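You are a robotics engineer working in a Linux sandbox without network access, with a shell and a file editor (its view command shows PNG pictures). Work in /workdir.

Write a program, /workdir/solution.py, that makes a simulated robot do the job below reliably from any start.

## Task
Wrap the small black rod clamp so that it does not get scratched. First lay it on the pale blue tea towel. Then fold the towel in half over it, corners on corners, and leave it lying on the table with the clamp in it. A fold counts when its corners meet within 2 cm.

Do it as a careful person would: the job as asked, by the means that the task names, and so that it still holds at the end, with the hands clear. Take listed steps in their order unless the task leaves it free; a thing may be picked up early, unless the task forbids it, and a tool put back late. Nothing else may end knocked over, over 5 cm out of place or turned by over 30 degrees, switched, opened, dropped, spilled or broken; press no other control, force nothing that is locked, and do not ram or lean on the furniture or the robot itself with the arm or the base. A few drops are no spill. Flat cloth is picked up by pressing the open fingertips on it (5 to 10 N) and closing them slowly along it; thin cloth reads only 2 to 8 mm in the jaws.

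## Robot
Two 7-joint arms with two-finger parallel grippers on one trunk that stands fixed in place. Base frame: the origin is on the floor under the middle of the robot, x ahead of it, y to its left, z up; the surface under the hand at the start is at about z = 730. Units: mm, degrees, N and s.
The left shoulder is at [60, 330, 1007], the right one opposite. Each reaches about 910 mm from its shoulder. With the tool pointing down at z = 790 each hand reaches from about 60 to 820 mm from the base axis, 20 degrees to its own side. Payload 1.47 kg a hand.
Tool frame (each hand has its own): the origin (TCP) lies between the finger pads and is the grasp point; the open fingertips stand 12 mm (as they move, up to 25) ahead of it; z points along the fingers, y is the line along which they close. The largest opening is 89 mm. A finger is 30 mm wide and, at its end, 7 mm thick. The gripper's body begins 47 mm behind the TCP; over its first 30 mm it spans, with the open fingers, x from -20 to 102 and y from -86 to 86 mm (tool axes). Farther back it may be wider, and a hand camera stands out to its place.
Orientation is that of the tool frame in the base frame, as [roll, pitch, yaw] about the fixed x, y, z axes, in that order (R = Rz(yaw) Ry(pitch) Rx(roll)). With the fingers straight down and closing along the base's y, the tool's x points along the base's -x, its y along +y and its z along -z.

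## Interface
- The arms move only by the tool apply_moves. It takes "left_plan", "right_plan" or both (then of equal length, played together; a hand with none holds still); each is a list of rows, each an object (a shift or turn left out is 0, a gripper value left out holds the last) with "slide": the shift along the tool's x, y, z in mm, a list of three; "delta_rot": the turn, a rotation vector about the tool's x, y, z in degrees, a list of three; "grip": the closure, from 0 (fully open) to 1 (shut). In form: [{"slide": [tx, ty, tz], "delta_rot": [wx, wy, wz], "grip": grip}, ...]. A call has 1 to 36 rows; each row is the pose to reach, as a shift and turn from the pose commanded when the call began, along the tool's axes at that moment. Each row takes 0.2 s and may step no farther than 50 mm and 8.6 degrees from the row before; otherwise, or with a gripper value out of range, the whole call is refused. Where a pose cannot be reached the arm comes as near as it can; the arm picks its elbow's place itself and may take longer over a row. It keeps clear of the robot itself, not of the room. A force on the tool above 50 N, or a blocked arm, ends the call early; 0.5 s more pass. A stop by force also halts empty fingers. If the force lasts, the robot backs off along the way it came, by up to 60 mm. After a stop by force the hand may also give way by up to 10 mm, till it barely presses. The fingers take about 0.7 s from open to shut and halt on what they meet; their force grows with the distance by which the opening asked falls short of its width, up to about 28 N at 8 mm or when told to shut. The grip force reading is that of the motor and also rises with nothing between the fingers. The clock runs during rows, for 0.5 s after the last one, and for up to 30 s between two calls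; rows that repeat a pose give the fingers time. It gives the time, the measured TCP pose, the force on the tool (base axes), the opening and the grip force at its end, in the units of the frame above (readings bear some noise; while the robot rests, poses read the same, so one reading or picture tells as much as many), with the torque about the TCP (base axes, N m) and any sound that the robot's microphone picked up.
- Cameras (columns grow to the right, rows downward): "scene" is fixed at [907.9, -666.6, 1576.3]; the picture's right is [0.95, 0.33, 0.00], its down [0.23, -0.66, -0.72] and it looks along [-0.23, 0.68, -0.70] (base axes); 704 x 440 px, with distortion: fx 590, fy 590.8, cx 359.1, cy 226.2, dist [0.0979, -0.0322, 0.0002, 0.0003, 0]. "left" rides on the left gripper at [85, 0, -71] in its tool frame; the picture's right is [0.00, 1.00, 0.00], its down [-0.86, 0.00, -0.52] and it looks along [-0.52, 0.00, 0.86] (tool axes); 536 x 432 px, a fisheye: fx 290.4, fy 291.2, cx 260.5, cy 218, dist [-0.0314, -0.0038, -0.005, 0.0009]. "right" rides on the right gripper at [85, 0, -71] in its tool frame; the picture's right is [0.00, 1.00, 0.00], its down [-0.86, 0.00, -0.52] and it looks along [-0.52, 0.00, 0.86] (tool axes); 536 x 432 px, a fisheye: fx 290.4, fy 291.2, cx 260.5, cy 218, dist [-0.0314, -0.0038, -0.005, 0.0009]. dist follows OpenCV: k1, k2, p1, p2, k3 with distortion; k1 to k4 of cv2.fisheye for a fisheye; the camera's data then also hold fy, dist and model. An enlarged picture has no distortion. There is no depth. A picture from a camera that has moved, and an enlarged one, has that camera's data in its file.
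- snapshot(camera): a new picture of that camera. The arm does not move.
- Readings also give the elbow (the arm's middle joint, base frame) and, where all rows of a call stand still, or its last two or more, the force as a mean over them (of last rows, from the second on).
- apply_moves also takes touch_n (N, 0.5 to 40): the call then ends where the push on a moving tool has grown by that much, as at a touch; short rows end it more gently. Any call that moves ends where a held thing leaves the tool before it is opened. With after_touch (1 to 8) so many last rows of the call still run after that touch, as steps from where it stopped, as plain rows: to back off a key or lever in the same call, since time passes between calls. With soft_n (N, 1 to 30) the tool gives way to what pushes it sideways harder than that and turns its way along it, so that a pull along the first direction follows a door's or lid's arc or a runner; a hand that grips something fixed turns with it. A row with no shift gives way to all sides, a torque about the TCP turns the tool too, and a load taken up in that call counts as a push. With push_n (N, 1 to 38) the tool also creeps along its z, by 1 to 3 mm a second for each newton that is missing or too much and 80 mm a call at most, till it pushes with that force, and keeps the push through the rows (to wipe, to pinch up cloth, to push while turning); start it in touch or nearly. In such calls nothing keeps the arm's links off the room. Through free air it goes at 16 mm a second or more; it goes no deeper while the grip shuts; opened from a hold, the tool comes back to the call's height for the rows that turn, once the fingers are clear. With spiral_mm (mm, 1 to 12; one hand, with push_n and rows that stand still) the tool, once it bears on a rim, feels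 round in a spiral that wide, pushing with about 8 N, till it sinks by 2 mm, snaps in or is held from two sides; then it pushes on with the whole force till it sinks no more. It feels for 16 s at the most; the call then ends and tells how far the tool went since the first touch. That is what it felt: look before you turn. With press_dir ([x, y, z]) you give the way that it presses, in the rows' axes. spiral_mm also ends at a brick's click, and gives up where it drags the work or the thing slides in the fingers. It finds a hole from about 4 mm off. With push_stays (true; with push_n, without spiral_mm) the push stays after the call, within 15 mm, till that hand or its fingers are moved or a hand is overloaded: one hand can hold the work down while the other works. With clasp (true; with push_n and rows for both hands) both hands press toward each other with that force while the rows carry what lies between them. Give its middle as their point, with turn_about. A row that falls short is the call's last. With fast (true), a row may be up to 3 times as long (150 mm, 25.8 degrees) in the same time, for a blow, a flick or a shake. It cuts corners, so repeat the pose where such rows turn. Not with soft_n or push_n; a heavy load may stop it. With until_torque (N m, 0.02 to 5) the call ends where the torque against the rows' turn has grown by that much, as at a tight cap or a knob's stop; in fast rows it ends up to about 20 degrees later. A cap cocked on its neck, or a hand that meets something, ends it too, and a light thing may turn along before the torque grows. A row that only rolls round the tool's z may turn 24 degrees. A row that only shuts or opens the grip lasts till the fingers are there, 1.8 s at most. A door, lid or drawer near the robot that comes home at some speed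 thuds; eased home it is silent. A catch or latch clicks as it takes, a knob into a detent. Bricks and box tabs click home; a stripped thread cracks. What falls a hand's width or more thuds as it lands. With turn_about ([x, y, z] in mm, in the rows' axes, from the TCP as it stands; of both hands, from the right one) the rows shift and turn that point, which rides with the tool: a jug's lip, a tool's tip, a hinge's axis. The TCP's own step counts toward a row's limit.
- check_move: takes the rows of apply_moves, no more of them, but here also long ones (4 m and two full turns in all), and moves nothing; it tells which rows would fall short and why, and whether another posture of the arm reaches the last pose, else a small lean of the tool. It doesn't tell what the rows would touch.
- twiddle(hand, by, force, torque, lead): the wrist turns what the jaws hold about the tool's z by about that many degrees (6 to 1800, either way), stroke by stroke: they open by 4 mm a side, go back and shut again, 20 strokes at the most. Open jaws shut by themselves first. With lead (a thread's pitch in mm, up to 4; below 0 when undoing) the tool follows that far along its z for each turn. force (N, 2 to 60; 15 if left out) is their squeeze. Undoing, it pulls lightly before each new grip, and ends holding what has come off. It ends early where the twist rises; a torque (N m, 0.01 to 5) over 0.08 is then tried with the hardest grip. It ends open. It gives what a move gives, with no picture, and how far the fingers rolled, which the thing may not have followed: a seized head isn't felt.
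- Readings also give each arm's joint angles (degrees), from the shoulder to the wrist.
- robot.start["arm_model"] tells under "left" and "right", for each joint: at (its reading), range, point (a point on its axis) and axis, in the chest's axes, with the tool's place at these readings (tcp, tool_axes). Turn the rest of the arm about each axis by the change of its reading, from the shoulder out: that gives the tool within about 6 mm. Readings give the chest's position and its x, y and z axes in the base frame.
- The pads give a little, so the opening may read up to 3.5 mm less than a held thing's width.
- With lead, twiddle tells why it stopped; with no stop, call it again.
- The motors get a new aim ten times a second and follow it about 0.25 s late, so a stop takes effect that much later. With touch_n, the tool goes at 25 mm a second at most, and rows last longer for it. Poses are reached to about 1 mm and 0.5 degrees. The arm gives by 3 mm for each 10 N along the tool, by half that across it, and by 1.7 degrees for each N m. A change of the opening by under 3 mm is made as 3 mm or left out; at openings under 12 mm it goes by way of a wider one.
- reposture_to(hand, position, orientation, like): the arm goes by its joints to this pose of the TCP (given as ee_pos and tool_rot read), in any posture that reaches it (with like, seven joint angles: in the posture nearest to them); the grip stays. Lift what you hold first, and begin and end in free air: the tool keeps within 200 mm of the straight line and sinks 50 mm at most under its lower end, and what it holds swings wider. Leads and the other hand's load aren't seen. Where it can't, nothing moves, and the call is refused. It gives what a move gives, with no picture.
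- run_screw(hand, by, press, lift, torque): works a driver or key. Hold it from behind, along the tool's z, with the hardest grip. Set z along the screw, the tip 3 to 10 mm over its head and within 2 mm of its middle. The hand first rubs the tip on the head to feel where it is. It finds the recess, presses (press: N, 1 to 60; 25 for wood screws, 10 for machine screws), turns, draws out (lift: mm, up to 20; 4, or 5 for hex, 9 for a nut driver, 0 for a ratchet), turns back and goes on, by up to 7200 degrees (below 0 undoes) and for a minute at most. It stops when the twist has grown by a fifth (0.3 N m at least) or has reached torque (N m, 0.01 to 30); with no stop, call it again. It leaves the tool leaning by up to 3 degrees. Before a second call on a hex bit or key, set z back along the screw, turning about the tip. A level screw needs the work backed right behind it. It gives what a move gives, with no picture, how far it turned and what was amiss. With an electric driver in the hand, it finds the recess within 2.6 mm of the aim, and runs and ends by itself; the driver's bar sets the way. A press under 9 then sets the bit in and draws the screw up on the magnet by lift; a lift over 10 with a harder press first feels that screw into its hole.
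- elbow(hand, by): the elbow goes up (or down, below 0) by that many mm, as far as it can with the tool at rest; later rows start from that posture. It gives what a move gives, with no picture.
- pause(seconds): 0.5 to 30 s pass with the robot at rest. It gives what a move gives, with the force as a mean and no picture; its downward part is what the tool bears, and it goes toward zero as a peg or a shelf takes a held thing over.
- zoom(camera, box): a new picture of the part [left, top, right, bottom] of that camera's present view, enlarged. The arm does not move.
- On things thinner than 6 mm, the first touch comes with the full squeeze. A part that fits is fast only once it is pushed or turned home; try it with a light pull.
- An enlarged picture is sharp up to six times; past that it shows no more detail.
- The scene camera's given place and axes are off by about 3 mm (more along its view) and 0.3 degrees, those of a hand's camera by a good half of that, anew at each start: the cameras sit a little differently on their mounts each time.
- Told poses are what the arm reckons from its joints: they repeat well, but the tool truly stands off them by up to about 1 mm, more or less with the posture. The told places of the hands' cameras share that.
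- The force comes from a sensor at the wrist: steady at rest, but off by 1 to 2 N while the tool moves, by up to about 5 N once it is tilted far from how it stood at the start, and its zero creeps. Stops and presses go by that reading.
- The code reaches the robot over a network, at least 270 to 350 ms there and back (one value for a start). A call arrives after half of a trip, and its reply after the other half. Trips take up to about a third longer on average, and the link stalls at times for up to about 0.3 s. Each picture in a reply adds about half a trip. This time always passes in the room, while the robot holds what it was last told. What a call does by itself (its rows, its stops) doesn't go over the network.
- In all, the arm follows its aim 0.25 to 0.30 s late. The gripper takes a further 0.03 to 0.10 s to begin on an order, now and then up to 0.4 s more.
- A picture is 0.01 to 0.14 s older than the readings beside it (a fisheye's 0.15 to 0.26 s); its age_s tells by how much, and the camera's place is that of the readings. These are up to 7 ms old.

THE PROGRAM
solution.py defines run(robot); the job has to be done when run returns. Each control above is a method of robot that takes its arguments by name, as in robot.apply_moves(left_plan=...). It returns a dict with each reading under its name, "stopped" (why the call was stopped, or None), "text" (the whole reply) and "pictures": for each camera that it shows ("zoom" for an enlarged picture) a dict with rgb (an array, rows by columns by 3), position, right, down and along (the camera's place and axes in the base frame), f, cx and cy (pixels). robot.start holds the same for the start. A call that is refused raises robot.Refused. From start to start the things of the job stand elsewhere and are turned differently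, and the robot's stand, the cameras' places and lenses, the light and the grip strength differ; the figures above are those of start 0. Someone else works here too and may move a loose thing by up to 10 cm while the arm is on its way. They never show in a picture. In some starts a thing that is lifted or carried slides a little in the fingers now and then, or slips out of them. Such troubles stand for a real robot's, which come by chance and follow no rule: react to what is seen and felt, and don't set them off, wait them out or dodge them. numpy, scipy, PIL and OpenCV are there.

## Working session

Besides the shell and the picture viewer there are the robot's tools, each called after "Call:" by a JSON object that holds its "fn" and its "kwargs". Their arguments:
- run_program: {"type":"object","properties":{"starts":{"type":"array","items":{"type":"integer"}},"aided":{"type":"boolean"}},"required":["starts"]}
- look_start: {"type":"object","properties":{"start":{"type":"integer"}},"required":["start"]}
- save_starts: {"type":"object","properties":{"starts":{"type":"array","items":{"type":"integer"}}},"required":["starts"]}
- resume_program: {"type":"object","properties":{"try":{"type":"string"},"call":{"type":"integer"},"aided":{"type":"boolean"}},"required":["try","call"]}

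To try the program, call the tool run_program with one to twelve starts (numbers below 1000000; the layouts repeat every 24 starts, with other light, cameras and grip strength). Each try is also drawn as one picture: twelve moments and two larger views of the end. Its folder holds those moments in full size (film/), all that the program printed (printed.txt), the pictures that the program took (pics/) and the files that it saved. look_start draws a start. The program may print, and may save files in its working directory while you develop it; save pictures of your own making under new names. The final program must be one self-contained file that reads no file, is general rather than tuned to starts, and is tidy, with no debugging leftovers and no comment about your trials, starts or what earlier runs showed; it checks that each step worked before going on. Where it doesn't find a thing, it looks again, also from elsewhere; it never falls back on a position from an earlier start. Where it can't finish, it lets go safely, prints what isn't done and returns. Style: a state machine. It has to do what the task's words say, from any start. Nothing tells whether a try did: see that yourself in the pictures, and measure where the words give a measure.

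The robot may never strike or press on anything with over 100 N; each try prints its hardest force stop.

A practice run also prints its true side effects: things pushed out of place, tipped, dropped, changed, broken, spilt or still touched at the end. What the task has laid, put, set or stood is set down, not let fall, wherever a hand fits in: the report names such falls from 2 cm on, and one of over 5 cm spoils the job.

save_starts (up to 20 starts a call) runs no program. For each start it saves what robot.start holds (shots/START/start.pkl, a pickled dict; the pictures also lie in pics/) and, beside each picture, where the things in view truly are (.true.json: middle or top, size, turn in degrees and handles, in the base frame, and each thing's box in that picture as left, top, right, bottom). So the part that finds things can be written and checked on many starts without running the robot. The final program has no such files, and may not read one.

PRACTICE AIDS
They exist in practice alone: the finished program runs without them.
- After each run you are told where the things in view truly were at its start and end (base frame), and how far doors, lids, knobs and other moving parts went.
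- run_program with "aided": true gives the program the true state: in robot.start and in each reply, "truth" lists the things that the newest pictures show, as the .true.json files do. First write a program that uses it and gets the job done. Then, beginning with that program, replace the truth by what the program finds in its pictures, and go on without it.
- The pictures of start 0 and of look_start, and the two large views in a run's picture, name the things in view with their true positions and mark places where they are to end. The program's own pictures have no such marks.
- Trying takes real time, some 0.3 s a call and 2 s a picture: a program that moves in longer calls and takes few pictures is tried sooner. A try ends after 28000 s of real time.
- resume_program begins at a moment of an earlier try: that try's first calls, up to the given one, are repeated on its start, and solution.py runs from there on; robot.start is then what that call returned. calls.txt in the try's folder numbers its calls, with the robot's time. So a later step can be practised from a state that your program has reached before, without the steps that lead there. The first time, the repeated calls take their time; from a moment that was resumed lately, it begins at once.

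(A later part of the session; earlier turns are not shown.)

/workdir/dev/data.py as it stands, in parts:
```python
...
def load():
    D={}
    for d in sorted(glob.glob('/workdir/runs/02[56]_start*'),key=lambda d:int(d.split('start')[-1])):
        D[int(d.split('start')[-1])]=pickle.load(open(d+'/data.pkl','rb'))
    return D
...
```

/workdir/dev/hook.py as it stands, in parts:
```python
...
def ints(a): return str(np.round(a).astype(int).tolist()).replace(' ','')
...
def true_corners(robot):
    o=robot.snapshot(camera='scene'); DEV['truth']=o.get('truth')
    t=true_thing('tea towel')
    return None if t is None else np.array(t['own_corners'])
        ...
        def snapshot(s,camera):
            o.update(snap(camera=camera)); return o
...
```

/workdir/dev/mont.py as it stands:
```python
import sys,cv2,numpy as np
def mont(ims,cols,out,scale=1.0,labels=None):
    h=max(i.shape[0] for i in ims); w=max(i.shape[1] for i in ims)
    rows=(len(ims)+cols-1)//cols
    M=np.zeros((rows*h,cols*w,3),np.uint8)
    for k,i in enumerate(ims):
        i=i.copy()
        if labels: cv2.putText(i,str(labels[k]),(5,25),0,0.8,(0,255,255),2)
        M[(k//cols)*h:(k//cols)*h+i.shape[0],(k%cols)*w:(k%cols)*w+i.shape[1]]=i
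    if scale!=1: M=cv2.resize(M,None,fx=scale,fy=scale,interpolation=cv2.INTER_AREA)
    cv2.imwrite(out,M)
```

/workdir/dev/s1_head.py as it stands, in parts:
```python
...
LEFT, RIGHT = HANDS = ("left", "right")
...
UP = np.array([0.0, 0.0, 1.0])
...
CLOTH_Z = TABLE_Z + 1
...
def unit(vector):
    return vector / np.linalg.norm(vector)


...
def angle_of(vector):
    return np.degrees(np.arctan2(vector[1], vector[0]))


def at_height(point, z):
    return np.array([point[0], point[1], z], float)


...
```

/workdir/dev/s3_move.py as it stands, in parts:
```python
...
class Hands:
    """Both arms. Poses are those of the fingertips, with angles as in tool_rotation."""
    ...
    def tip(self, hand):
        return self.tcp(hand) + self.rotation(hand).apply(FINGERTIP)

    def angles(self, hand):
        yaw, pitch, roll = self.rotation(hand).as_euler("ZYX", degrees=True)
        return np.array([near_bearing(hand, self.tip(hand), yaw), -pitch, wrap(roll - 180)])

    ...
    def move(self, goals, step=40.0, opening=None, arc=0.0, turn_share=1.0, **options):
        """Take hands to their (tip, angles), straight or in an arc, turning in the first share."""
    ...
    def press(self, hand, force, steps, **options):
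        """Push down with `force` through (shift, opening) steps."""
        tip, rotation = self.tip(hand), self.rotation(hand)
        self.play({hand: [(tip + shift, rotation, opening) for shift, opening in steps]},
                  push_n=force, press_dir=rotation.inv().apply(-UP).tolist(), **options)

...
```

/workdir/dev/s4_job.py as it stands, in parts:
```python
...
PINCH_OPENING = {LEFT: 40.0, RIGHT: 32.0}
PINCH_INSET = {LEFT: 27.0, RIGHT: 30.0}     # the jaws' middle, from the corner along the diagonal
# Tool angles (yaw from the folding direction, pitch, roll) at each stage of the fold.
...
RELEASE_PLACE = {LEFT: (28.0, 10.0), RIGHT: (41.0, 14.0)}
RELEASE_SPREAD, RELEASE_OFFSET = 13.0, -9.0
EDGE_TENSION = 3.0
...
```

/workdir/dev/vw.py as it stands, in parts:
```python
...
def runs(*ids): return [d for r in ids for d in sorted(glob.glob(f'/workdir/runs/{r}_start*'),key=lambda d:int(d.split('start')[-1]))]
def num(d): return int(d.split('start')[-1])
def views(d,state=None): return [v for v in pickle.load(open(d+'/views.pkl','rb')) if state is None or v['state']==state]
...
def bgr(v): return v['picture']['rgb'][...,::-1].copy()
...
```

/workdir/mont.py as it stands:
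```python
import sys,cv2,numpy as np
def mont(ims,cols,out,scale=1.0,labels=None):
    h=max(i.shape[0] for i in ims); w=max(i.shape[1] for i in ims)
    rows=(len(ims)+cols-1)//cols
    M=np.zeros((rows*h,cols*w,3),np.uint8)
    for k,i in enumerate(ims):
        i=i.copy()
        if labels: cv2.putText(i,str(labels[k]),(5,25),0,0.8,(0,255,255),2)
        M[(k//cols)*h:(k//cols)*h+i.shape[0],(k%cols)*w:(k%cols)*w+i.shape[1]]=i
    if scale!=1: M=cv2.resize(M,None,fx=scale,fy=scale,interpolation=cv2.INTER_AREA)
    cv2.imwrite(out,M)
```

```bash
cd /workdir/dev; cat build.py hook.py var.py vw.py ends.py; ls; ls ../runs | tail -20
```

```text
import sys,re
src=''.join(open('/workdir/dev/'+f).read() for f in ['s1_head.py','s2_see.py','s3_move.py','s4_job.py'])
if 'final' not in sys.argv:
    job=src[src.index('class Job'):]
    states=sorted(set(re.findall(r'"([a-z_]+)"',job))&set(re.findall(r'    def ([a-z_]+)\(self\)',job)))
    import glob,pickle,os
    ids={tuple(round(float(x),1) for x in pickle.load(open(d+'/start.pkl','rb'))['pictures']['scene']['position']):int(os.path.basename(d)) for d in glob.glob('/workdir/shots/*')}
    src+='\nIDS=%r\n'%ids+open('/workdir/dev/var.py').read()
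    src+='\nSTATES=%r\n'%states+open('/workdir/dev/hook.py').read()
    for f in sys.argv[1:]: src+=open('/workdir/dev/'+f).read()
open('/workdir/solution.py','w').write(src)
compile(src,'solution.py','exec')

# ======== development hooks ========
import pickle, builtins, traceback
np.set_printoptions(precision=1, suppress=True, linewidth=220)
def log(*a):
    with open('log.txt','a') as f: builtins.print(*a,file=f)
def ints(a): return str(np.round(a).astype(int).tolist()).replace(' ','')
DEV={'state':'','views':[],'truth':None,'n':0}
def true_thing(name):
    T=DEV['truth'] or []
    t=[t for t in T if t['name']==name]
    return t[0] if t else None
def true_corners(robot):
    o=robot.snapshot(camera='scene'); DEV['truth']=o.get('truth')
    t=true_thing('tea towel')
    return None if t is None else np.array(t['own_corners'])
_look=Hands.look
def look(self,hand):
    o={}; snap=self.robot.snapshot
    class R:
        def snapshot(s,camera):
            o.update(snap(camera=camera)); return o
    real=self.robot; self.robot=R()
    try: v=_look(self,hand)
    finally: self.robot=real
    DEV['views'].append(dict(state=DEV['state'],hand=hand,picture=v.picture,tcp=v.tcp,R=v.tool_axes,opening=v.opening,truth=o.get('truth')))
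    return v
Hands.look=look
_play=Hands.play
def play(self,ways,**kw):
    try: return _play(self,ways,**kw)
    finally:
        o=self.reading; log('  play',len(next(iter(ways.values()))),{k:v for k,v in kw.items() if k!='press_dir'},'t',o['t'],o['stopped'])
        for h in ways: log('      ',h,self.tip(h),ints(self.angles(h)),'err',round(float(np.linalg.norm(self.tip(h)-ways[h][-1][0])),1),'F',o[h+'_force'],'w',o[h+'_grip_width'],o[h+'_gripper_force'],ints(o[h+'_joint angles']),'st',round(stretch(h,self.tip(h),self.rotation(h))))
Hands.play=play
def report(job,name):
    robot=job.hands.robot
    if 'truth' not in robot.start or robot.start['truth'] is None: return
    if name not in ('aim','pinch','fold','align','release','smooth','adjust'): return
    K=true_corners(robot); t=job.towel
    if K is None: return
    B=np.stack([t.ahead,t.left,UP]); f=lambda *M:'|'.join(ints(B@m)[1:-1] for m in M)
    log('TRUE',name,K.tolist(),true_thing('rod clamp'))
    if name=='aim': print('aim',f(t.near[LEFT]-K[1],t.near[RIGHT]-K[2],t.far[LEFT]-K[0],t.far[RIGHT]-K[3]),end=' ')
    elif name=='pinch': print('w',[job.hands.opening(h) for h in HANDS],end=' ')
    else:
        if name in('fold','align'): print(name,f(K[0]-job.far_corners[LEFT],K[3]-job.far_corners[RIGHT]),end=' ')
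        else: print(name,f(K[1]-K[0],K[2]-K[3]),end=' ')
        if name=='align': print('held',f(job.hands.tip(RIGHT)-K[3],K[2]-job.hands.tip(RIGHT)),'T',round(job.hands.reading['right_force'][1]),end=' ')
def wrap_state(name):
    fn=getattr(Job,name)
    def w(self):
        DEV['state']=name; log('STATE',name)
        nxt=fn(self)
        if name=='reach' and self.grasp: log('  grasp',self.grasp.hand,self.grasp.tip,self.grasp.angles,self.grasp.width,self.grasp.yaws[-1])
        if name in('survey','reach','check_clamp','look_for_clamp'): log('  clamp',self.clamp)
        report(self,name); return nxt
    setattr(Job,name,w)
for _n in STATES: wrap_state(_n)
def run(robot):
    k=IDS.get(tuple(round(float(x),1) for x in robot.start["pictures"]["scene"]["position"]))
    if VAR.get(k): print(VAR[k]); exec(VAR[k],globals())
    try: Job(robot).work()
    except Exception: print(traceback.format_exc()[-600:])
    pickle.dump(DEV['views'],open('views.pkl','wb'))
VAR={0:'PINCH_INSET[RIGHT]=28',3:'PINCH_INSET[RIGHT]=26',7:'PINCH_INSET[RIGHT]=33',9:'EDGE_TENSION=6'}
import pickle,glob,sys,re
exec(open('/workdir/dev/s1_head.py').read()+open('/workdir/dev/s2_see.py').read()+open('/workdir/dev/s3_move.py').read()+open('/workdir/dev/s4_job.py').read())
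from mont import mont
np.set_printoptions(precision=1,suppress=True,linewidth=200)
def runs(*ids): return [d for r in ids for d in sorted(glob.glob(f'/workdir/runs/{r}_start*'),key=lambda d:int(d.split('start')[-1]))]
def num(d): return int(d.split('start')[-1])
def views(d,state=None): return [v for v in pickle.load(open(d+'/views.pkl','rb')) if state is None or v['state']==state]
def mk(v): return View(v['picture'],v['tcp'],Rotation.from_matrix(v['R']),v['opening'])
def thing(v,name):
    t=[t for t in v['truth'] or [] if t['name']==name]; return t[0] if t else None
def bgr(v): return v['picture']['rgb'][...,::-1].copy()
def plan(V,grid,z=CLOTH_Z):
    c,s=V.sample(grid.at(z)); o=np.clip(np.exp(c)-8,0,255).astype(np.uint8)[...,::-1].copy(); o[~s]//=2; return o
def mark(im,grid,p,col,r=3):
    if p is not None: cv2.circle(im,tuple(np.round(grid.cell(p)[::-1]).astype(int).tolist()),r,col,1)
def up(im): return im[::-1,::-1].copy()
from vw import *
ims=[];lab=[]
for d in runs(*sys.argv[1].split(',')):
    if len(sys.argv)>2 and str(num(d)) not in sys.argv[2].split(','): continue
    vs=views(d,'align')[-2:]+views(d,'inspect')[:2]
    for v in vs: ims.append(bgr(v)[20:370,60:476]); lab.append(f"{num(d)} {v['state'][:2]} {v['hand']}")
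mont(ims,4,'../v/a.png',1,lab)
b2.py
base.py
build.py
clamp.py
data.py
e1.py
e10.py
e11.py
e12.py
e13.py
e14.py
e15.py
e2.py
e3.py
e4.py
e5.py
e6.py
e7.py
e8.py
e9.py
ends.py
hook.py
kin.py
mk.py
mont.py
p1.py
s1_head.py
s2_see.py
s3_move.py
s4_job.py
show.py
t1.py
t2.py
t3.py
t4.py
var.py
vw.py
x1.py
026_start5
027_start22
028_start11
028_start20
028_start21
028_start8
029_start20
030_start0
030_start2
030_start20
030_start21
030_start3
030_start6
030_start8
031_start0
031_start20
031_start3
031_start7
031_start8
031_start9
```

```bash
cd /workdir/dev; for d in ../runs/031_*; do echo $d; cat $d/printed.txt; done; grep -n -B12 -A4 "left the tool" ../runs/031_start3/log.txt | cut -c1-200 | head -60
echo 'VAR={}' > var.py
sed -i 's/PINCH_INSET = {LEFT: 27.0, RIGHT: 30.0}/PINCH_INSET = {LEFT: 27.0, RIGHT: 29.0}/; s/RELEASE_SPREAD, RELEASE_OFFSET = 13.0, -9.0/RELEASE_SPREAD, RELEASE_OFFSET = 13.0, -6.5/' s4_job.py; python3 build.py
```

```text
../runs/031_start0
PINCH_INSET[RIGHT]=28
aim 0,1,0|-1,0,0|0,3,0|1,2,0 w [2.3, 2.0] fold -5,2,0|2,3,0 align 1,2,0|10,7,0 held -50,9,15|-1,0,21 T 4 release -27,-29,23|-3,0,5 smooth 0,-2,2|-1,-2,1 The clamp is wrapped.
../runs/031_start20
aim 1,0,0|1,0,0|2,0,0|2,-2,0 w [2.8, 2.8] fold -1,0,0|2,2,0 align 1,-1,0|5,4,0 held -45,9,14|-3,1,25 T 4 release -25,-34,26|-4,-1,9 smooth -1,-14,7|3,-2,1 The clamp is wrapped.
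../runs/031_start3
PINCH_INSET[RIGHT]=26
aim 0,0,0|0,0,0|-5,0,0|1,0,0 w [2.4, 1.5] fold: stopped in row 6 (right hand): the held thing left the tool; the commanded pose is now the measured one
aim -1,1,0|1,1,0|-1,-1,0|0,-1,0 w [2.9, 2.0] fold 19,-11,0|6,-7,0 align 0,0,0|15,-2,0 held -52,21,13|-11,11,20 T 1 release -30,-26,23|-17,2,2 smooth -4,-4,2|-14,1,2 The clamp is wrapped.
../runs/031_start7
PINCH_INSET[RIGHT]=33
aim 1,0,0|-1,1,0|3,1,0|3,0,0 w [2.4, 2.0] fold 1,-3,0|-2,1,0 align -1,-2,0|4,-1,0 held -42,18,14|-6,7,31 T 3 release -27,-25,24|-26,4,14 smooth -1,0,2|-25,1,6 The clamp is wrapped.
../runs/031_start8
aim 0,1,0|-1,1,0|1,0,0|2,2,0 w [2.2, 1.9] fold -5,6,0|2,4,0 align 3,2,0|12,9,0 held -52,6,14|-1,1,21 T 3 release -27,-31,23|-4,-1,2 smooth -2,-8,2|-3,-2,1 The clamp is wrapped.
../runs/031_start9
EDGE_TENSION=6
aim 0,-1,0|-1,1,0|-3,0,0|-4,0,0 w [2.5, 2.2] fold 10,-6,0|4,-5,0 align 1,2,0|12,0,0 held -51,13,15|-1,1,23 T 5 release -31,-26,25|-9,1,4 smooth -2,-2,2|-4,0,2 The clamp is wrapped.
103-       right [ 540.1 -150.1  740.3] [55,40,0] err 4.9 F [-2.7, -0.3, 8.7] w 31.9 1.0 [-48,46,60,143,19,-14,-80] st 325
104-  play 8 {'push_n': 7.0} t 122.6 None
105-       left [503.6 112.2 731.8] [-125,0,0] err 4.8 F [-1.0, 0.8, 5.7] w 40.5 0.5 [-11,31,38,122,-32,37,-77] st 417
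106-  play 14 {'push_n': 7.0} t 126.4 None
107-       left [520.2 101.1 732.4] [-125,0,0] err 0.8 F [-2.2, 0.7, 7.0] w 2.4 27.4 [-9,34,37,117,-32,39,-76] st 436
108-  play 14 {'push_n': 7.0} t 135.5 None
109-       right [ 542.4 -150.7  740. ] [55,40,0] err 2.5 F [1.4, 0.6, 6.4] w 1.5 26.8 [-47,46,60,142,19,-14,-79] st 326
110-  play 4 {} t 137.2 None
111-       left [519.1  99.6 743.2] [-125,0,0] err 4.6 F [-0.4, 0.0, -0.5] w 2.4 27.4 [-10,32,38,117,-31,40,-77] st 437
112-       right [ 539.  -148.3  750.6] [55,40,0] err 5.4 F [0.0, 0.9, -1.0] w 1.5 27.2 [-48,44,62,144,19,-13,-78] st 321
113-TRUE pinch [[778.0, 178.0, 731.0], [515.0, 102.0, 732.0], [526.0, -166.0, 738.0], [815.0, -124.0, 731.0]] {'name': 'rod clamp', 'centre': [713.0, 16.0, 743.0], 'size': [50.0, 24.0, 24.0], 'yaw': 1
114-STATE fold
115:  play 9 {} t 139.9 stopped in row 6 (right hand): the held thing left the tool; the commanded pose is now the measured one
116-       left [519.8  99.1 762.7] [-113,0,0] err 13.3 F [-0.3, -0.1, -0.3] w 2.4 27.6 [-9,30,37,117,-26,42,-68] st 440
117-       right [ 539.4 -148.   765.8] [41,17,1] err 10.2 F [-0.1, 0.0, -0.6] w 0.0 16.9 [10,18,10,134,15,14,-37] st 369
118-STATE let_go
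119-  play 1 {} t 141.4 None
```

Call:
{"fn": "run_program", "kwargs": {"starts": [1,2,4,5,10,12,13,14,15,16,17,19], "aided": true}}

```text
start 1: the program ran to its end; ended at 178 s after 96 calls; force stops 0; side effects: none; picture: runs/032_start1/film.png
truly, at the start (base frame, mm): rod clamp middle [620.0, 289.0, 742.0], turned 91.0 degrees; tea towel middle [599.0, -101.0, 731.0], its own corners [[728.0, 79.0, 731.0], [430.0, 29.0, 731.0], [475.0, -272.0, 731.0], [773.0, -221.0, 731.0]], 100% lying open; tea table top top [715.0, 250.0, 730.0], turned -90.0 degrees; mug middle [520.0, 400.0, 777.0], turned -140.0 degrees; mug middle [700.0, 470.0, 777.0], turned -100.0 degrees; mug middle [550.0, 570.0, 777.0], turned 180.0 degrees; flask cup middle [900.0, 350.0, 962.0], turned -90.0 degrees; vacuum flask middle [900.0, 350.0, 856.0], turned -90.0 degrees
truly, at the end (base frame, mm): tea towel middle [573.0, -108.0, 736.0], its own corners [[622.0, 48.0, 731.0], [622.0, 43.0, 733.0], [653.0, -245.0, 733.0], [657.0, -244.0, 731.0]], 51% lying open; tea table top top [715.0, 250.0, 730.0], turned -90.0 degrees; mug middle [520.0, 400.0, 777.0], turned -140.0 degrees
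truly, parts that move: kettle lid turns from 0 (shut) to 82 (open) degrees: -0 at the start, -0 to -0 on the way, -0 at the end; kettle switch turns from 0 (shut) to 14 (open) degrees: 0 at the start, 0 to 0 on the way, 0 at the end
aim 0,0,0|-2,1,0|4,3,0|0,0,0 w [2.3, 2.0] fold -2,-3,0|2,2,0 align 0,-1,0|8,5,0 held -46,17,14|0,0,19 T 4 release -20,-24,25|-6,0,2 smooth -1,-5,2|-4,0,2 The clamp is wrapped.

start 2: the program ran to its end; ended at 175 s after 96 calls; force stops 0; side effects: none; picture: runs/032_start2/film.png
truly, at the start (base frame, mm): rod clamp middle [347.0, 319.0, 742.0], turned 28.0 degrees; tea towel middle [549.0, -51.0, 731.0], its own corners [[678.0, 129.0, 731.0], [380.0, 79.0, 731.0], [425.0, -222.0, 731.0], [723.0, -171.0, 731.0]], 100% lying open; tea table top top [665.0, 300.0, 730.0], turned -90.0 degrees; mug middle [470.0, 369.0, 777.0], turned -140.0 degrees; mug middle [650.0, 439.0, 777.0], turned -100.0 degrees; mug middle [500.0, 539.0, 777.0], turned 180.0 degrees
truly, at the end (base frame, mm): tea towel middle [567.0, -48.0, 736.0], its own corners [[616.0, 108.0, 731.0], [615.0, 104.0, 733.0], [649.0, -182.0, 733.0], [657.0, -180.0, 731.0]], 51% lying open; tea table top top [665.0, 300.0, 730.0], turned -90.0 degrees; mug middle [470.0, 369.0, 777.0], turned -140.0 degrees; mug middle [650.0, 439.0, 777.0], turned -100.0 degrees; flask cup middle [850.0, 400.0, 962.0], turned -90.0 degrees; vacuum flask middle [850.0, 400.0, 856.0], turned -90.0 degrees
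truly, parts that move: kettle lid turns from 0 (shut) to 82 (open) degrees: -0 at the start, -0 to -0 on the way, -0 at the end; kettle switch turns from 0 (shut) to 14 (open) degrees: 0 at the start, 0 to 0 on the way, 0 at the end
aim 0,0,0|0,1,0|1,2,0|2,0,0 w [2.4, 2.0] fold -4,1,0|-2,4,0 align 1,0,0|6,6,0 held -45,14,15|-2,1,24 T 3 release -30,-28,23|-11,0,2 smooth -2,-4,2|-8,-1,2 The clamp is wrapped.

start 4: the program ran to its end; ended at 177 s after 96 calls; force stops 0; side effects: none; picture: runs/032_start4/film.png
truly, at the start (base frame, mm): rod clamp middle [352.0, 212.0, 742.0], turned 81.0 degrees; tea towel middle [549.0, -101.0, 731.0], its own corners [[678.0, 79.0, 731.0], [380.0, 29.0, 731.0], [425.0, -272.0, 731.0], [723.0, -221.0, 731.0]], 100% lying open; tea table top top [665.0, 250.0, 730.0], turned -90.0 degrees; mug middle [525.0, 280.0, 777.0], turned -140.0 degrees; mug middle [556.0, 450.0, 777.0], turned 180.0 degrees; mug middle [706.0, 350.0, 777.0], turned -100.0 degrees; flask cup middle [850.0, 350.0, 962.0], turned -90.0 degrees; vacuum flask middle [850.0, 350.0, 856.0], turned -90.0 degrees
truly, at the end (base frame, mm): tea towel middle [577.0, -97.0, 736.0], its own corners [[626.0, 58.0, 731.0], [627.0, 56.0, 732.0], [666.0, -224.0, 731.0], [664.0, -230.0, 731.0]], 51% lying open; tea table top top [665.0, 250.0, 730.0], turned -90.0 degrees; mug middle [525.0, 280.0, 777.0], turned -140.0 degrees; mug middle [706.0, 350.0, 777.0], turned -100.0 degrees; flask cup middle [850.0, 350.0, 962.0], turned -90.0 degrees; vacuum flask middle [850.0, 350.0, 856.0], turned -90.0 degrees
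truly, parts that move: kettle lid turns from 0 (shut) to 82 (open) degrees: -0 at the start, -0 to -0 on the way, -0 at the end; kettle switch turns from 0 (shut) to 14 (open) degrees: 0 at the start, 0 to 0 on the way, 0 at the end
aim 1,0,0|0,1,0|2,3,0|1,0,0 w [2.4, 2.4] fold 0,-2,0|1,2,0 align 0,-2,0|10,8,0 held -49,14,14|0,0,19 T 3 release -29,-27,25|-1,5,2 smooth 1,-2,1|3,6,0 The clamp is wrapped.

start 5: the program ran to its end; ended at 169 s after 96 calls; force stops 0; side effects: none; picture: runs/032_start5/film.png
truly, at the start (base frame, mm): rod clamp middle [700.0, 269.0, 742.0], turned -41.0 degrees; tea towel middle [599.0, -1.0, 731.0], its own corners [[728.0, 179.0, 731.0], [430.0, 129.0, 731.0], [475.0, -172.0, 731.0], [773.0, -121.0, 731.0]], 100% lying open; tea table top top [715.0, 350.0, 730.0], turned -90.0 degrees; mug middle [632.0, 550.0, 777.0], turned 180.0 degrees
truly, at the end (base frame, mm): tea towel middle [578.0, -9.0, 736.0], its own corners [[624.0, 147.0, 731.0], [624.0, 146.0, 733.0], [670.0, -144.0, 731.0], [661.0, -142.0, 731.0]], 51% lying open; tea table top top [715.0, 350.0, 730.0], turned -90.0 degrees; mug middle [602.0, 380.0, 777.0], turned -140.0 degrees; mug middle [782.0, 450.0, 777.0], turned -100.0 degrees
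truly, parts that move: kettle switch turns from 0 (shut) to 14 (open) degrees: 0 at the start, 0 to 0 on the way, 0 at the end; kettle lid turns from 0 (shut) to 82 (open) degrees: -0 at the start, -0 to -0 on the way, -0 at the end
aim 0,0,0|1,1,0|1,1,0|0,-1,0 w [2.4, 2.0] fold 4,-3,0|3,0,0 align 0,1,0|11,5,0 held -50,15,14|-1,1,20 T 4 release -29,-27,25|-7,3,3 smooth 0,-1,2|9,-3,0 The clamp is wrapped.

start 10: the program ran to its end; ended at 223 s after 119 calls; force stops 0; side effects: none; picture: runs/032_start10/film.png
truly, at the start (base frame, mm): rod clamp middle [576.0, 151.0, 742.0], turned -166.0 degrees; tea towel middle [649.0, -101.0, 731.0], its own corners [[778.0, 79.0, 731.0], [480.0, 29.0, 731.0], [525.0, -272.0, 731.0], [823.0, -221.0, 731.0]], 100% lying open; tea table top top [765.0, 250.0, 730.0], turned -90.0 degrees; mug middle [453.0, 280.0, 777.0], turned -140.0 degrees; mug middle [633.0, 350.0, 777.0], turned -100.0 degrees; mug middle [483.0, 450.0, 777.0], turned 180.0 degrees
truly, at the end (base frame, mm): tea towel middle [572.0, -108.0, 736.0], its own corners [[623.0, 53.0, 731.0], [617.0, 36.0, 752.0], [649.0, -245.0, 742.0], [660.0, -245.0, 731.0]], 50% lying open; tea table top top [765.0, 250.0, 730.0], turned -90.0 degrees; mug middle [453.0, 280.0, 777.0], turned -140.0 degrees; mug middle [633.0, 350.0, 777.0], turned -100.0 degrees
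truly, parts that move: kettle lid turns from 0 (shut) to 82 (open) degrees: -0 at the start, -0 to -0 on the way, -0 at the end; kettle switch turns from 0 (shut) to 14 (open) degrees: 0 at the start, 0 to 0 on the way, 0 at the end
survey: no flat towel in sight
aim 0,0,0|0,-1,0|0,2,0|1,3,0 w [2.4, 2.0] fold 2,6,0|11,5,0 align 1,2,0|-2,-2,0 held -38,18,14|-3,3,23 T 3 release -27,-31,24|-14,4,19 smooth -9,-16,21|-11,2,11 The clamp is wrapped.

start 12: the program ran to its end; ended at 176 s after 96 calls; force stops 0; side effects: none; picture: runs/032_start12/film.png
truly, at the start (base frame, mm): rod clamp middle [564.0, 238.0, 742.0], turned -7.0 degrees; tea towel middle [599.0, -51.0, 731.0], its own corners [[728.0, 129.0, 731.0], [430.0, 79.0, 731.0], [475.0, -222.0, 731.0], [773.0, -171.0, 731.0]], 100% lying open; tea table top top [715.0, 300.0, 730.0], turned -90.0 degrees; mug middle [431.0, 330.0, 777.0], turned -140.0 degrees; mug middle [461.0, 500.0, 777.0], turned 180.0 degrees; mug middle [612.0, 400.0, 777.0], turned -100.0 degrees
truly, at the end (base frame, mm): tea towel middle [577.0, -56.0, 736.0], its own corners [[626.0, 100.0, 731.0], [625.0, 99.0, 733.0], [668.0, -183.0, 731.0], [661.0, -193.0, 731.0]], 52% lying open; tea table top top [715.0, 300.0, 730.0], turned -90.0 degrees; mug middle [431.0, 330.0, 777.0], turned -140.0 degrees; mug middle [612.0, 400.0, 777.0], turned -100.0 degrees
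truly, parts that move: kettle switch turns from 0 (shut) to 14 (open) degrees: 0 at the start, 0 to 0 on the way, 0 at the end; kettle lid turns from 0 (shut) to 82 (open) degrees: -0 at the start, -0 to -0 on the way, -0 at the end
aim 0,-1,0|0,1,0|2,1,0|0,1,0 w [2.3, 2.0] fold 0,-1,0|3,0,0 align 0,1,0|5,2,0 held -44,17,15|-1,1,23 T 2 release -28,-27,26|1,9,4 smooth -1,-1,2|9,9,0 The clamp is wrapped.

start 13: the program ran to its end; ended at 185 s after 101 calls; force stops 0; side effects: none; picture: runs/032_start13/film.png
truly, at the start (base frame, mm): rod clamp middle [401.0, 284.0, 742.0], turned -1.0 degrees; tea towel middle [599.0, -51.0, 731.0], its own corners [[728.0, 129.0, 731.0], [430.0, 79.0, 731.0], [475.0, -222.0, 731.0], [773.0, -171.0, 731.0]], 100% lying open; tea table top top [715.0, 300.0, 730.0], turned -90.0 degrees; mug middle [520.0, 299.0, 777.0], turned -140.0 degrees; mug middle [550.0, 469.0, 777.0], turned 180.0 degrees; mug middle [700.0, 369.0, 777.0], turned -100.0 degrees
truly, at the end (base frame, mm): tea towel middle [568.0, -56.0, 736.0], its own corners [[608.0, 102.0, 731.0], [612.0, 89.0, 740.0], [657.0, -191.0, 731.0], [660.0, -181.0, 731.0]], 50% lying open; tea table top top [715.0, 300.0, 730.0], turned -90.0 degrees; mug middle [520.0, 299.0, 777.0], turned -140.0 degrees; mug middle [700.0, 369.0, 777.0], turned -100.0 degrees; mug middle [550.0, 469.0, 777.0], turned 180.0 degrees
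truly, parts that move: kettle switch turns from 0 (shut) to 14 (open) degrees: 0 at the start, 0 to 0 on the way, 0 at the end; kettle lid turns from 0 (shut) to 82 (open) degrees: -0 at the start, -0 to -0 on the way, -0 at the end
aim 0,1,0|0,0,0|1,2,0|1,-3,0 w [2.5, 2.2] fold -9,6,0|3,10,0 align -1,-2,0|12,20,0 held -53,6,14|-1,1,22 T 4 release -18,-35,26|-9,-9,1 smooth 2,-13,9|-5,-9,0 The clamp is wrapped.

start 14: the program ran to its end; ended at 175 s after 96 calls; force stops 0; side effects: none; picture: runs/032_start14/film.png
truly, at the start (base frame, mm): rod clamp middle [370.0, 155.0, 742.0], turned -110.0 degrees; tea towel middle [599.0, -51.0, 731.0], its own corners [[728.0, 129.0, 731.0], [430.0, 79.0, 731.0], [475.0, -222.0, 731.0], [773.0, -171.0, 731.0]], 100% lying open; tea table top top [715.0, 300.0, 730.0], turned -90.0 degrees; mug middle [562.0, 330.0, 777.0], turned -140.0 degrees
truly, at the end (base frame, mm): tea towel middle [571.0, -59.0, 736.0], its own corners [[618.0, 101.0, 731.0], [622.0, 86.0, 736.0], [652.0, -197.0, 731.0], [659.0, -191.0, 731.0]], 51% lying open; tea table top top [715.0, 300.0, 730.0], turned -90.0 degrees; mug middle [562.0, 330.0, 777.0], turned -140.0 degrees; mug middle [743.0, 400.0, 777.0], turned -100.0 degrees
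truly, parts that move: kettle switch turns from 0 (shut) to 14 (open) degrees: 0 at the start, 0 to 0 on the way, 0 at the end; kettle lid turns from 0 (shut) to 82 (open) degrees: -0 at the start, -0 to -0 on the way, -0 at the end
aim 0,0,0|0,1,0|1,2,0|1,2,0 w [2.4, 1.9] fold -2,1,0|2,2,0 align 2,1,0|9,3,0 held -49,16,15|-1,0,19 T 4 release -24,-36,26|-11,-5,0 smooth 1,-15,5|-8,-5,0 The clamp is wrapped.

start 15: the program ran to its end; ended at 169 s after 96 calls; force stops 0; side effects: none; picture: runs/032_start15/film.png
truly, at the start (base frame, mm): rod clamp middle [690.0, 260.0, 742.0], turned -171.0 degrees; tea towel middle [599.0, -101.0, 731.0], its own corners [[728.0, 79.0, 731.0], [430.0, 29.0, 731.0], [475.0, -272.0, 731.0], [773.0, -221.0, 731.0]], 100% lying open; tea table top top [715.0, 250.0, 730.0], turned -90.0 degrees; kettle switch middle [724.0, 632.0, 768.0], turned to 0.0 degrees (shut 0.0, open 14.0); mug middle [550.0, 506.0, 777.0], turned 180.0 degrees; kettle lid middle [821.0, 684.0, 945.0], turned to -0.0 degrees (shut 0.0, open 82.0); kettle middle [820.0, 656.0, 844.0], turned -90.0 degrees; kettle base middle [820.0, 688.0, 741.0], turned -90.0 degrees; mug middle [700.0, 405.0, 777.0], turned -100.0 degrees; mug middle [520.0, 335.0, 777.0], turned -140.0 degrees
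truly, at the end (base frame, mm): tea towel middle [570.0, -105.0, 736.0], its own corners [[618.0, 60.0, 731.0], [615.0, 44.0, 748.0], [659.0, -235.0, 731.0], [655.0, -239.0, 731.0]], 51% lying open; tea table top top [715.0, 250.0, 730.0], turned -90.0 degrees; mug middle [520.0, 335.0, 777.0], turned -140.0 degrees; mug middle [700.0, 405.0, 777.0], turned -100.0 degrees
truly, parts that move: kettle switch turns from 0 (shut) to 14 (open) degrees: 0 at the start, 0 to 0 on the way, 0 at the end; kettle lid turns from 0 (shut) to 82 (open) degrees: -0 at the start, -0 to -0 on the way, -0 at the end
aim 0,0,0|0,0,0|2,2,0|0,2,0 w [2.4, 2.0] fold -6,3,0|3,3,0 align 0,-2,0|5,3,0 held -44,16,15|0,0,21 T 4 release -27,-32,24|1,4,4 smooth -6,-15,17|5,3,0 The clamp is wrapped.

start 16: the program ran to its end; ended at 176 s after 96 calls; force stops 0; side effects: none; picture: runs/032_start16/film.png
truly, at the start (base frame, mm): rod clamp middle [700.0, 175.0, 742.0], turned -17.0 degrees; tea towel middle [599.0, -51.0, 731.0], its own corners [[728.0, 129.0, 731.0], [430.0, 79.0, 731.0], [475.0, -222.0, 731.0], [773.0, -171.0, 731.0]], 100% lying open; tea table top top [715.0, 300.0, 730.0], turned -90.0 degrees; mug middle [628.0, 500.0, 777.0], turned 180.0 degrees; mug middle [598.0, 330.0, 777.0], turned -140.0 degrees; kettle switch middle [724.0, 682.0, 768.0], turned to 0.0 degrees (shut 0.0, open 14.0)
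truly, at the end (base frame, mm): tea towel middle [571.0, -56.0, 736.0], its own corners [[619.0, 100.0, 731.0], [616.0, 98.0, 733.0], [662.0, -184.0, 731.0], [656.0, -192.0, 731.0]], 51% lying open; tea table top top [715.0, 300.0, 730.0], turned -90.0 degrees; mug middle [598.0, 330.0, 777.0], turned -140.0 degrees; mug middle [778.0, 400.0, 777.0], turned -100.0 degrees
truly, parts that move: kettle switch turns from 0 (shut) to 14 (open) degrees: 0 at the start, 0 to 0 on the way, 0 at the end; kettle lid turns from 0 (shut) to 82 (open) degrees: -0 at the start, -0 to -0 on the way, -0 at the end
aim -1,0,0|0,0,0|0,1,0|1,-2,0 w [2.5, 2.2] fold -2,2,0|1,5,0 align 1,-2,0|5,2,0 held -45,17,14|-2,1,22 T 3 release -30,-27,26|0,8,5 smooth -3,-1,2|7,7,0 The clamp is wrapped.

start 17: the program ran to its end; ended at 180 s after 96 calls; force stops 0; side effects: none; picture: runs/032_start17/film.png
truly, at the start (base frame, mm): rod clamp middle [441.0, 254.0, 742.0], turned 114.0 degrees; tea towel middle [599.0, -51.0, 731.0], its own corners [[728.0, 129.0, 731.0], [430.0, 79.0, 731.0], [475.0, -222.0, 731.0], [773.0, -171.0, 731.0]], 100% lying open; tea table top top [715.0, 300.0, 730.0], turned -90.0 degrees; mug middle [520.0, 447.0, 777.0], turned -140.0 degrees; water cooler cold paddle middle [835.0, -595.0, 801.0], turned to -0.0 degrees (shut 0.0, open 22.0)
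truly, at the end (base frame, mm): tea towel middle [576.0, -58.0, 736.0], its own corners [[617.0, 102.0, 731.0], [620.0, 97.0, 732.0], [666.0, -191.0, 732.0], [667.0, -189.0, 731.0]], 51% lying open; tea table top top [715.0, 300.0, 730.0], turned -90.0 degrees; mug middle [520.0, 447.0, 777.0], turned -140.0 degrees
truly, parts that move: water cooler cold paddle turns from 0 (shut) to 22 (open) degrees: -0 at the start, -0 to -0 on the way, -0 at the end; kettle switch turns from 0 (shut) to 14 (open) degrees: 0 at the start, 0 to 0 on the way, 0 at the end; kettle lid turns from 0 (shut) to 82 (open) degrees: -0 at the start, -0 to -0 on the way, -0 at the end
aim 0,0,0|-1,2,0|-2,0,0|1,-1,0 w [2.9, 2.0] fold 3,2,0|7,3,0 align 0,2,0|17,7,0 held -57,11,14|-2,2,19 T 6 release -24,-30,27|-7,0,3 smooth 2,-5,1|-1,-2,1 The clamp is wrapped.

start 19: the program ran to its end; ended at 175 s after 96 calls; force stops 0; side effects: none; picture: runs/032_start19/film.png
truly, at the start (base frame, mm): rod clamp middle [623.0, 149.0, 742.0], turned 10.0 degrees; tea towel middle [649.0, -51.0, 731.0], its own corners [[778.0, 129.0, 731.0], [480.0, 79.0, 731.0], [525.0, -222.0, 731.0], [823.0, -171.0, 731.0]], 100% lying open; tea table top top [765.0, 300.0, 730.0], turned -90.0 degrees; mug middle [477.0, 330.0, 777.0], turned -140.0 degrees; mug middle [657.0, 400.0, 777.0], turned -100.0 degrees; mug middle [507.0, 500.0, 777.0], turned 180.0 degrees
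truly, at the end (base frame, mm): tea towel middle [570.0, -66.0, 736.0], its own corners [[618.0, 93.0, 731.0], [616.0, 82.0, 733.0], [657.0, -200.0, 733.0], [658.0, -202.0, 731.0]], 51% lying open; tea table top top [765.0, 300.0, 730.0], turned -90.0 degrees; mug middle [477.0, 330.0, 777.0], turned -140.0 degrees; mug middle [657.0, 400.0, 777.0], turned -100.0 degrees
truly, parts that move: kettle lid turns from 0 (shut) to 82 (open) degrees: -0 at the start, -0 to -0 on the way, -0 at the end; kettle switch turns from 0 (shut) to 14 (open) degrees: 0 at the start, 0 to 0 on the way, 0 at the end
aim 0,0,0|1,0,0|3,0,0|3,-3,0 w [2.3, 2.0] fold -5,3,0|0,5,0 align -1,-1,0|6,3,0 held -45,17,14|-1,0,23 T 3 release -29,-31,24|-4,3,2 smooth -4,-11,2|-1,2,2 The clamp is wrapped.
```

```bash
cd /workdir/dev; cat > t5.py <<'E'
from vw import *
ims=[];lab=[]
for d in runs('032'):
    if num(d) not in (10,15,13,14,19,1,4,12): continue
    v=views(d,'inspect')[0]
    ims.append(bgr(v)[60:330,100:420]); lab.append(f"{num(d)} {v['hand']}")
mont(ims,4,'../v/a.png',1.3,lab)
E
python3 t5.py; sed -n '/STATE align/,/STATE inspect/p' ../runs/032_start15/log.txt | grep -v right | cut -c1-150
```

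```text
STATE align
  play 5 {} t 130.1 None
       left [594.1  29.8 741.3] [-35,0,-35] err 0.7 F [0.1, -6.4, 0.0] w 2.4 25.7 [-12,62,44,79,-6,61,-16] st 573
       left [593.2  29.5 741.6] [-35,0,-36] err 5.2 F [-0.2, -4.6, 0.0] w 2.4 25.8 [-13,62,44,80,-5,60,-16] st 572
TRUE align [[620.0, 59.0, 731.0], [588.0, 19.0, 741.0], [609.0, -228.0, 767.0], [655.0, -237.0, 731.0]] {'name': 'rod clamp', 'centre': [550.0, -100.0
STATE release
  play 3 {} t 136.5 None
       left [588.1  23.1 748.1] [-35,0,-35] err 1.8 F [-0.3, -0.2, 0.0] w 24.4 0.1 [-13,61,45,81,-5,60,-15] st 568
  play 8 {} t 138.9 None
       left [611.5  56.6 762.9] [-35,0,-35] err 1.0 F [-0.4, -0.3, 0.0] w 24.4 0.1 [-14,61,44,76,-5,66,-17] st 582
  play 6 {} t 141.8 None
       left [611.5  55.7 808.2] [-36,0,0] err 0.9 F [-0.4, 0.0, 0.1] w 24.4 0.1 [2,41,32,88,-24,58,5] st 545
TRUE release [[620.0, 59.0, 731.0], [599.0, 23.0, 755.0], [655.0, -235.0, 735.0], [655.0, -239.0, 731.0]] {'name': 'rod clamp', 'centre': [550.0, -100
STATE smooth
  play 1 {} t 143.7 None
       left [611.5  55.5 807. ] [-36,0,0] err 1.2 F [-0.4, -0.1, 0.0] w 36.4 0.1 [2,41,32,88,-24,58,5] st 545
  play 3 {} t 145.3 None
       left [563.5 -12.2 791.6] [-36,0,0] err 0.9 F [-0.3, -0.3, 0.2] w 36.4 0.1 [9,41,32,91,-25,56,14] st 536
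  play 2 {} t 146.7 None
       left [564.  -10.6 744.6] [-36,0,0] err 1.1 F [-0.2, -0.2, -0.1] w 36.4 0.1 [9,46,31,92,-28,51,16] st 533
  play 8 {} t 149.2 None
       left [590.1  24.3 744.5] [-36,0,0] err 0.8 F [-0.3, -0.2, 0.0] w 36.4 0.0 [6,46,30,90,-28,51,11] st 536
  play 5 {} t 151.0 None
       left [598.8  37.4 734.4] [-35,0,0] err 0.5 F [-0.2, -0.2, 0.1] w 36.4 0.1 [5,47,30,91,-28,50,10] st 536
  play 5 {'push_n': 5} t 152.9 None
       left [599.6  36.3 732.8] [-36,0,0] err 2.1 F [-1.4, 0.8, 5.3] w 36.4 0.0 [5,47,30,90,-28,50,10] st 537
  play 5 {'push_n': 5} t 154.7 None
       left [595.3  29.4 733.5] [-36,1,0] err 0.9 F [-0.3, 0.3, 5.8] w 17.2 0.1 [6,47,30,91,-28,49,10] st 535
  play 6 {} t 156.8 None
       left [594.   29.7 789.9] [-36,0,0] err 3.8 F [-0.2, -0.2, -0.2] w 17.2 0.0 [4,42,32,90,-25,55,9] st 538
TRUE smooth [[618.0, 60.0, 731.0], [615.0, 44.0, 748.0], [659.0, -235.0, 731.0], [655.0, -239.0, 731.0]] {'name': 'rod clamp', 'centre': [550.0, -100.
STATE inspect
```

View /workdir/v/a.png

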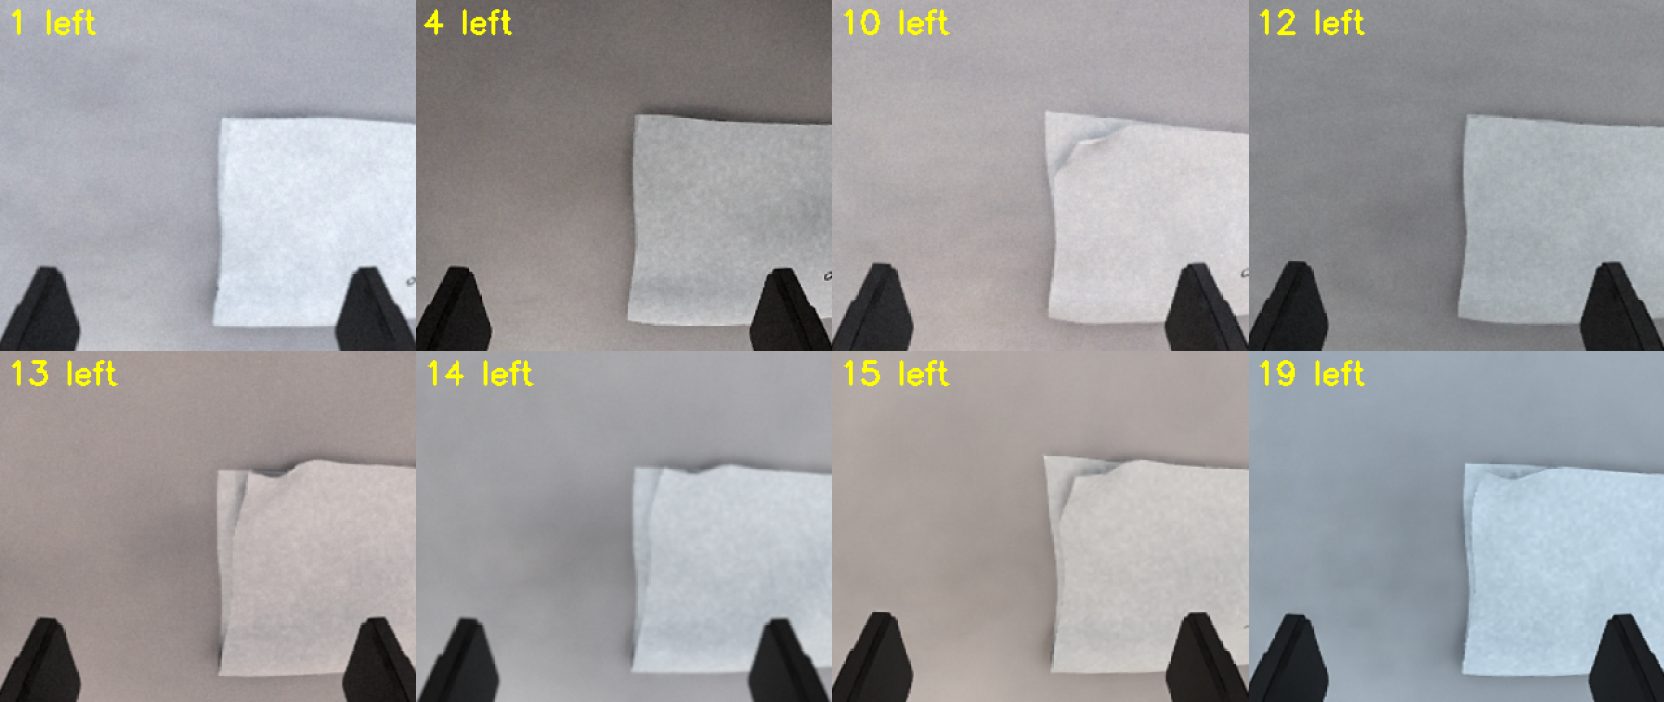

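```bash
cd /workdir/dev; cat x1.py; for k in 15 10 13; do tail -22 ../runs/032_start$k/calls.txt | cut -c1-110 | head -12; grep "TRUE smooth" ../runs/032_start$k/log.txt | cut -c1-130; done
```

```text
def run(robot):
    H=Hands(robot); K=true_corners(robot)
    u=heading(9.6); v=heading(99.6); B=np.stack([u,v,UP]); f=lambda *M:'|'.join(ints(B@m)[1:-1] for m in M)
    o=unit(u-v); ang=(9.6-45,0,0)
    for force,d in ((2,12*u),(4,12*u),(1,-8*v),(2,-12*u)):
        K0=true_corners(robot); P=at_height(K0[2]-o*32,CLOTH_Z)
        H.move({RIGHT:(P+UP*40,ang)},opening=0); H.move({RIGHT:(P+UP*4,ang)},step=10)
        H.press(RIGHT,force,[(0,None)]*4); z=H.tip(RIGHT)[2]; K1=true_corners(robot)
        H.press(RIGHT,force,[(d*s,None) for s in np.linspace(0,1,7)[1:]]); F=H.reading['right_force']
        H.shift({RIGHT:UP*40},step=10); K=true_corners(robot)
        print(force,f(d),'z',round(z,1),F,'press',f(K1[2]-K0[2]),'top',f(K[2]-K0[2]),'bottom',f(K[3]-K0[3]),'err',f(K[2]-K[3]))
75 142.1 s snapshot
76 143.7 s apply_moves
77 145.3 s apply_moves
78 146.7 s apply_moves
79 149.2 s apply_moves
80 151.0 s apply_moves
81 152.9 s apply_moves
82 154.7 s apply_moves
83 156.8 s apply_moves
84 157.1 s snapshot
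85 159.5 s apply_moves
86 159.8 s snapshot
TRUE smooth [[618.0, 60.0, 731.0], [615.0, 44.0, 748.0], [659.0, -235.0, 731.0], [655.0, -239.0, 731.0]] {'name': 'rod clamp', 'ce
98 191.3 s snapshot
99 192.8 s apply_moves
100 195.1 s apply_moves
101 196.4 s apply_moves
102 199.8 s apply_moves
103 201.7 s apply_moves
104 203.6 s apply_moves
105 206.1 s apply_moves
106 208.2 s apply_moves
107 208.6 s snapshot
108 211.1 s apply_moves
109 211.4 s snapshot
TRUE smooth [[623.0, 53.0, 731.0], [617.0, 36.0, 752.0], [649.0, -245.0, 742.0], [660.0, -245.0, 731.0]] {'name': 'rod clamp', 'ce
80 155.0 s snapshot
81 156.8 s apply_moves
82 159.0 s apply_moves
83 160.3 s apply_moves
84 163.0 s apply_moves
85 164.9 s apply_moves
86 166.8 s apply_moves
87 168.8 s apply_moves
88 170.9 s apply_moves
89 171.3 s snapshot
90 173.9 s apply_moves
91 174.3 s snapshot
TRUE smooth [[608.0, 102.0, 731.0], [612.0, 89.0, 740.0], [657.0, -191.0, 731.0], [660.0, -181.0, 731.0]] {'name': 'rod clamp', 'c
```

```bash
cd /workdir/dev; cat > xh.py <<'E'

class X:
    def __init__(s,robot):
        s.robot=robot; s.H=Hands(robot); s.K0=s.K=true_corners(robot); K=s.K
        s.v=unit(K[0]-K[3]); s.u=np.cross(s.v,UP); s.B=np.stack([s.u,s.v,UP]); s.yaw=angle_of(s.u); s.ims=[]; s.o=unit(s.u+s.v)
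        s.C=at_height(K[0],CLOTH_Z)
    def f(s,*M): return '|'.join(ints(s.B@m)[1:-1] for m in M)
    def P(s,u,v,z): return s.C+u*s.u+v*s.v+z*UP
    def go(s,u,v,z,yaw=-45,pitch=0,roll=0,hand=LEFT,**kw): return s.H.move({hand:(s.P(u,v,z),(s.yaw+yaw,pitch,roll))},**kw)
    def say(s,label,pic=True,k=0):
        s.K=K=true_corners(s.robot); print(label,s.f(K[1]-K[0],K[2]-K[3]),'bot',s.f(K[0]-s.K0[0]))
        if pic:
            p=s.robot.start['pictures'].get('scene') or s.robot.snapshot(camera='scene')['pictures']['scene']
            c=np.array([p['right'],p['down'],p['along']])@(K[k]-20*s.u-(25 if k==0 else -25)*s.v-np.array(p['position'])); x,y=c[:2]/c[2]*p['f']+[p['cx'],p['cy']]
            z=s.robot.zoom(camera='scene',box=[int(x-48),int(y-30),int(x+48),int(y+30)])['pictures']['zoom']['rgb']
            s.ims.append((label,z)); pickle.dump(s.ims,open('ims.pkl','wb'))
E
cat > x2.py <<'E'
def run(robot):
    x=X(robot); H=x.H
    H.move({LEFT:(x.P(-60,60,90),(x.yaw-45,0,0)),RIGHT:(H.tip(RIGHT)+[-80,-80,60],H.angles(RIGHT))},opening=0); x.say('start')
    # stroke along far edge
    x.go(-12,-90,40,yaw=0); x.go(-12,-90,4,yaw=0,step=10); x.go(-12,15,4,yaw=0,step=6); x.go(-12,15,40,yaw=0); x.go(-60,60,90); x.say('edge')
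    x.go(-12,-90,40,yaw=0); x.go(-12,-90,2.5,yaw=0,step=10); x.go(-12,-12,2.5,yaw=0,step=6); H.press(LEFT,5,[(0,None)]*5);x.go(-12,-12,40,yaw=0); x.go(-60,60,90); x.say('edge+press')
E
cat > ims.py <<'E'
from vw import *
ims=[];lab=[]
for d in runs(*sys.argv[1].split(',')):
    for l,z in pickle.load(open(d+'/ims.pkl','rb')):
        g=z.astype(float); lo,hi=np.percentile(g,[3,99.5]); g=np.clip((g-lo)/(hi-lo)*255,0,255).astype(np.uint8)
        ims.append(cv2.resize(g[...,::-1],(400,250),interpolation=cv2.INTER_AREA)); lab.append(f"{num(d)} {l}")
mont(ims,4,'../v/a.png',1,lab)
E
python3 build.py xh.py x2.py
```

```text
(no output)
```

Call:
{"fn": "resume_program", "kwargs": {"try": "032_start15", "call": 83, "aided": true}}

```text
start 15: the program ran to its end; ended at 188 s after 22 calls; force stops 0; side effects: none; picture: runs/033_start15/film.png
truly, at the start (base frame, mm): rod clamp middle [690.0, 260.0, 742.0], turned -171.0 degrees; tea towel middle [599.0, -101.0, 731.0], its own corners [[728.0, 79.0, 731.0], [430.0, 29.0, 731.0], [475.0, -272.0, 731.0], [773.0, -221.0, 731.0]], 100% lying open; tea table top top [715.0, 250.0, 730.0], turned -90.0 degrees; kettle switch middle [724.0, 632.0, 768.0], turned to 0.0 degrees (shut 0.0, open 14.0); mug middle [550.0, 506.0, 777.0], turned 180.0 degrees; kettle lid middle [821.0, 684.0, 945.0], turned to -0.0 degrees (shut 0.0, open 82.0); kettle middle [820.0, 656.0, 844.0], turned -90.0 degrees; kettle base middle [820.0, 688.0, 741.0], turned -90.0 degrees; mug middle [700.0, 405.0, 777.0], turned -100.0 degrees; mug middle [520.0, 335.0, 777.0], turned -140.0 degrees
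truly, at the end (base frame, mm): rod clamp middle [561.0, -43.0, 743.0], turned 111.0 degrees; tea towel middle [581.0, -41.0, 736.0], its own corners [[583.0, 130.0, 731.0], [584.0, 121.0, 744.0], [703.0, -142.0, 731.0], [700.0, -147.0, 731.0]], 52% lying open; tea table top top [715.0, 250.0, 730.0], turned -90.0 degrees; mug middle [520.0, 335.0, 777.0], turned -140.0 degrees; mug middle [700.0, 405.0, 777.0], turned -100.0 degrees; mug middle [550.0, 506.0, 777.0], turned 180.0 degrees; vacuum flask middle [900.0, 350.0, 856.0], turned -90.0 degrees; flask cup middle [900.0, 350.0, 962.0], turned -90.0 degrees
truly, parts that move: kettle switch turns from 0 (shut) to 14 (open) degrees: 0 at the start, 0 to 0 on the way, 0 at the end; kettle lid turns from 0 (shut) to 82 (open) degrees: -0 at the start, -0 to -0 on the way, -0 at the end
start -5,-16,17|4,3,0 bot 0,0,0
edge -3,-11,13|4,3,0 bot -1,1,0
edge+press 0,-9,13|4,5,0 bot -26,74,0
```

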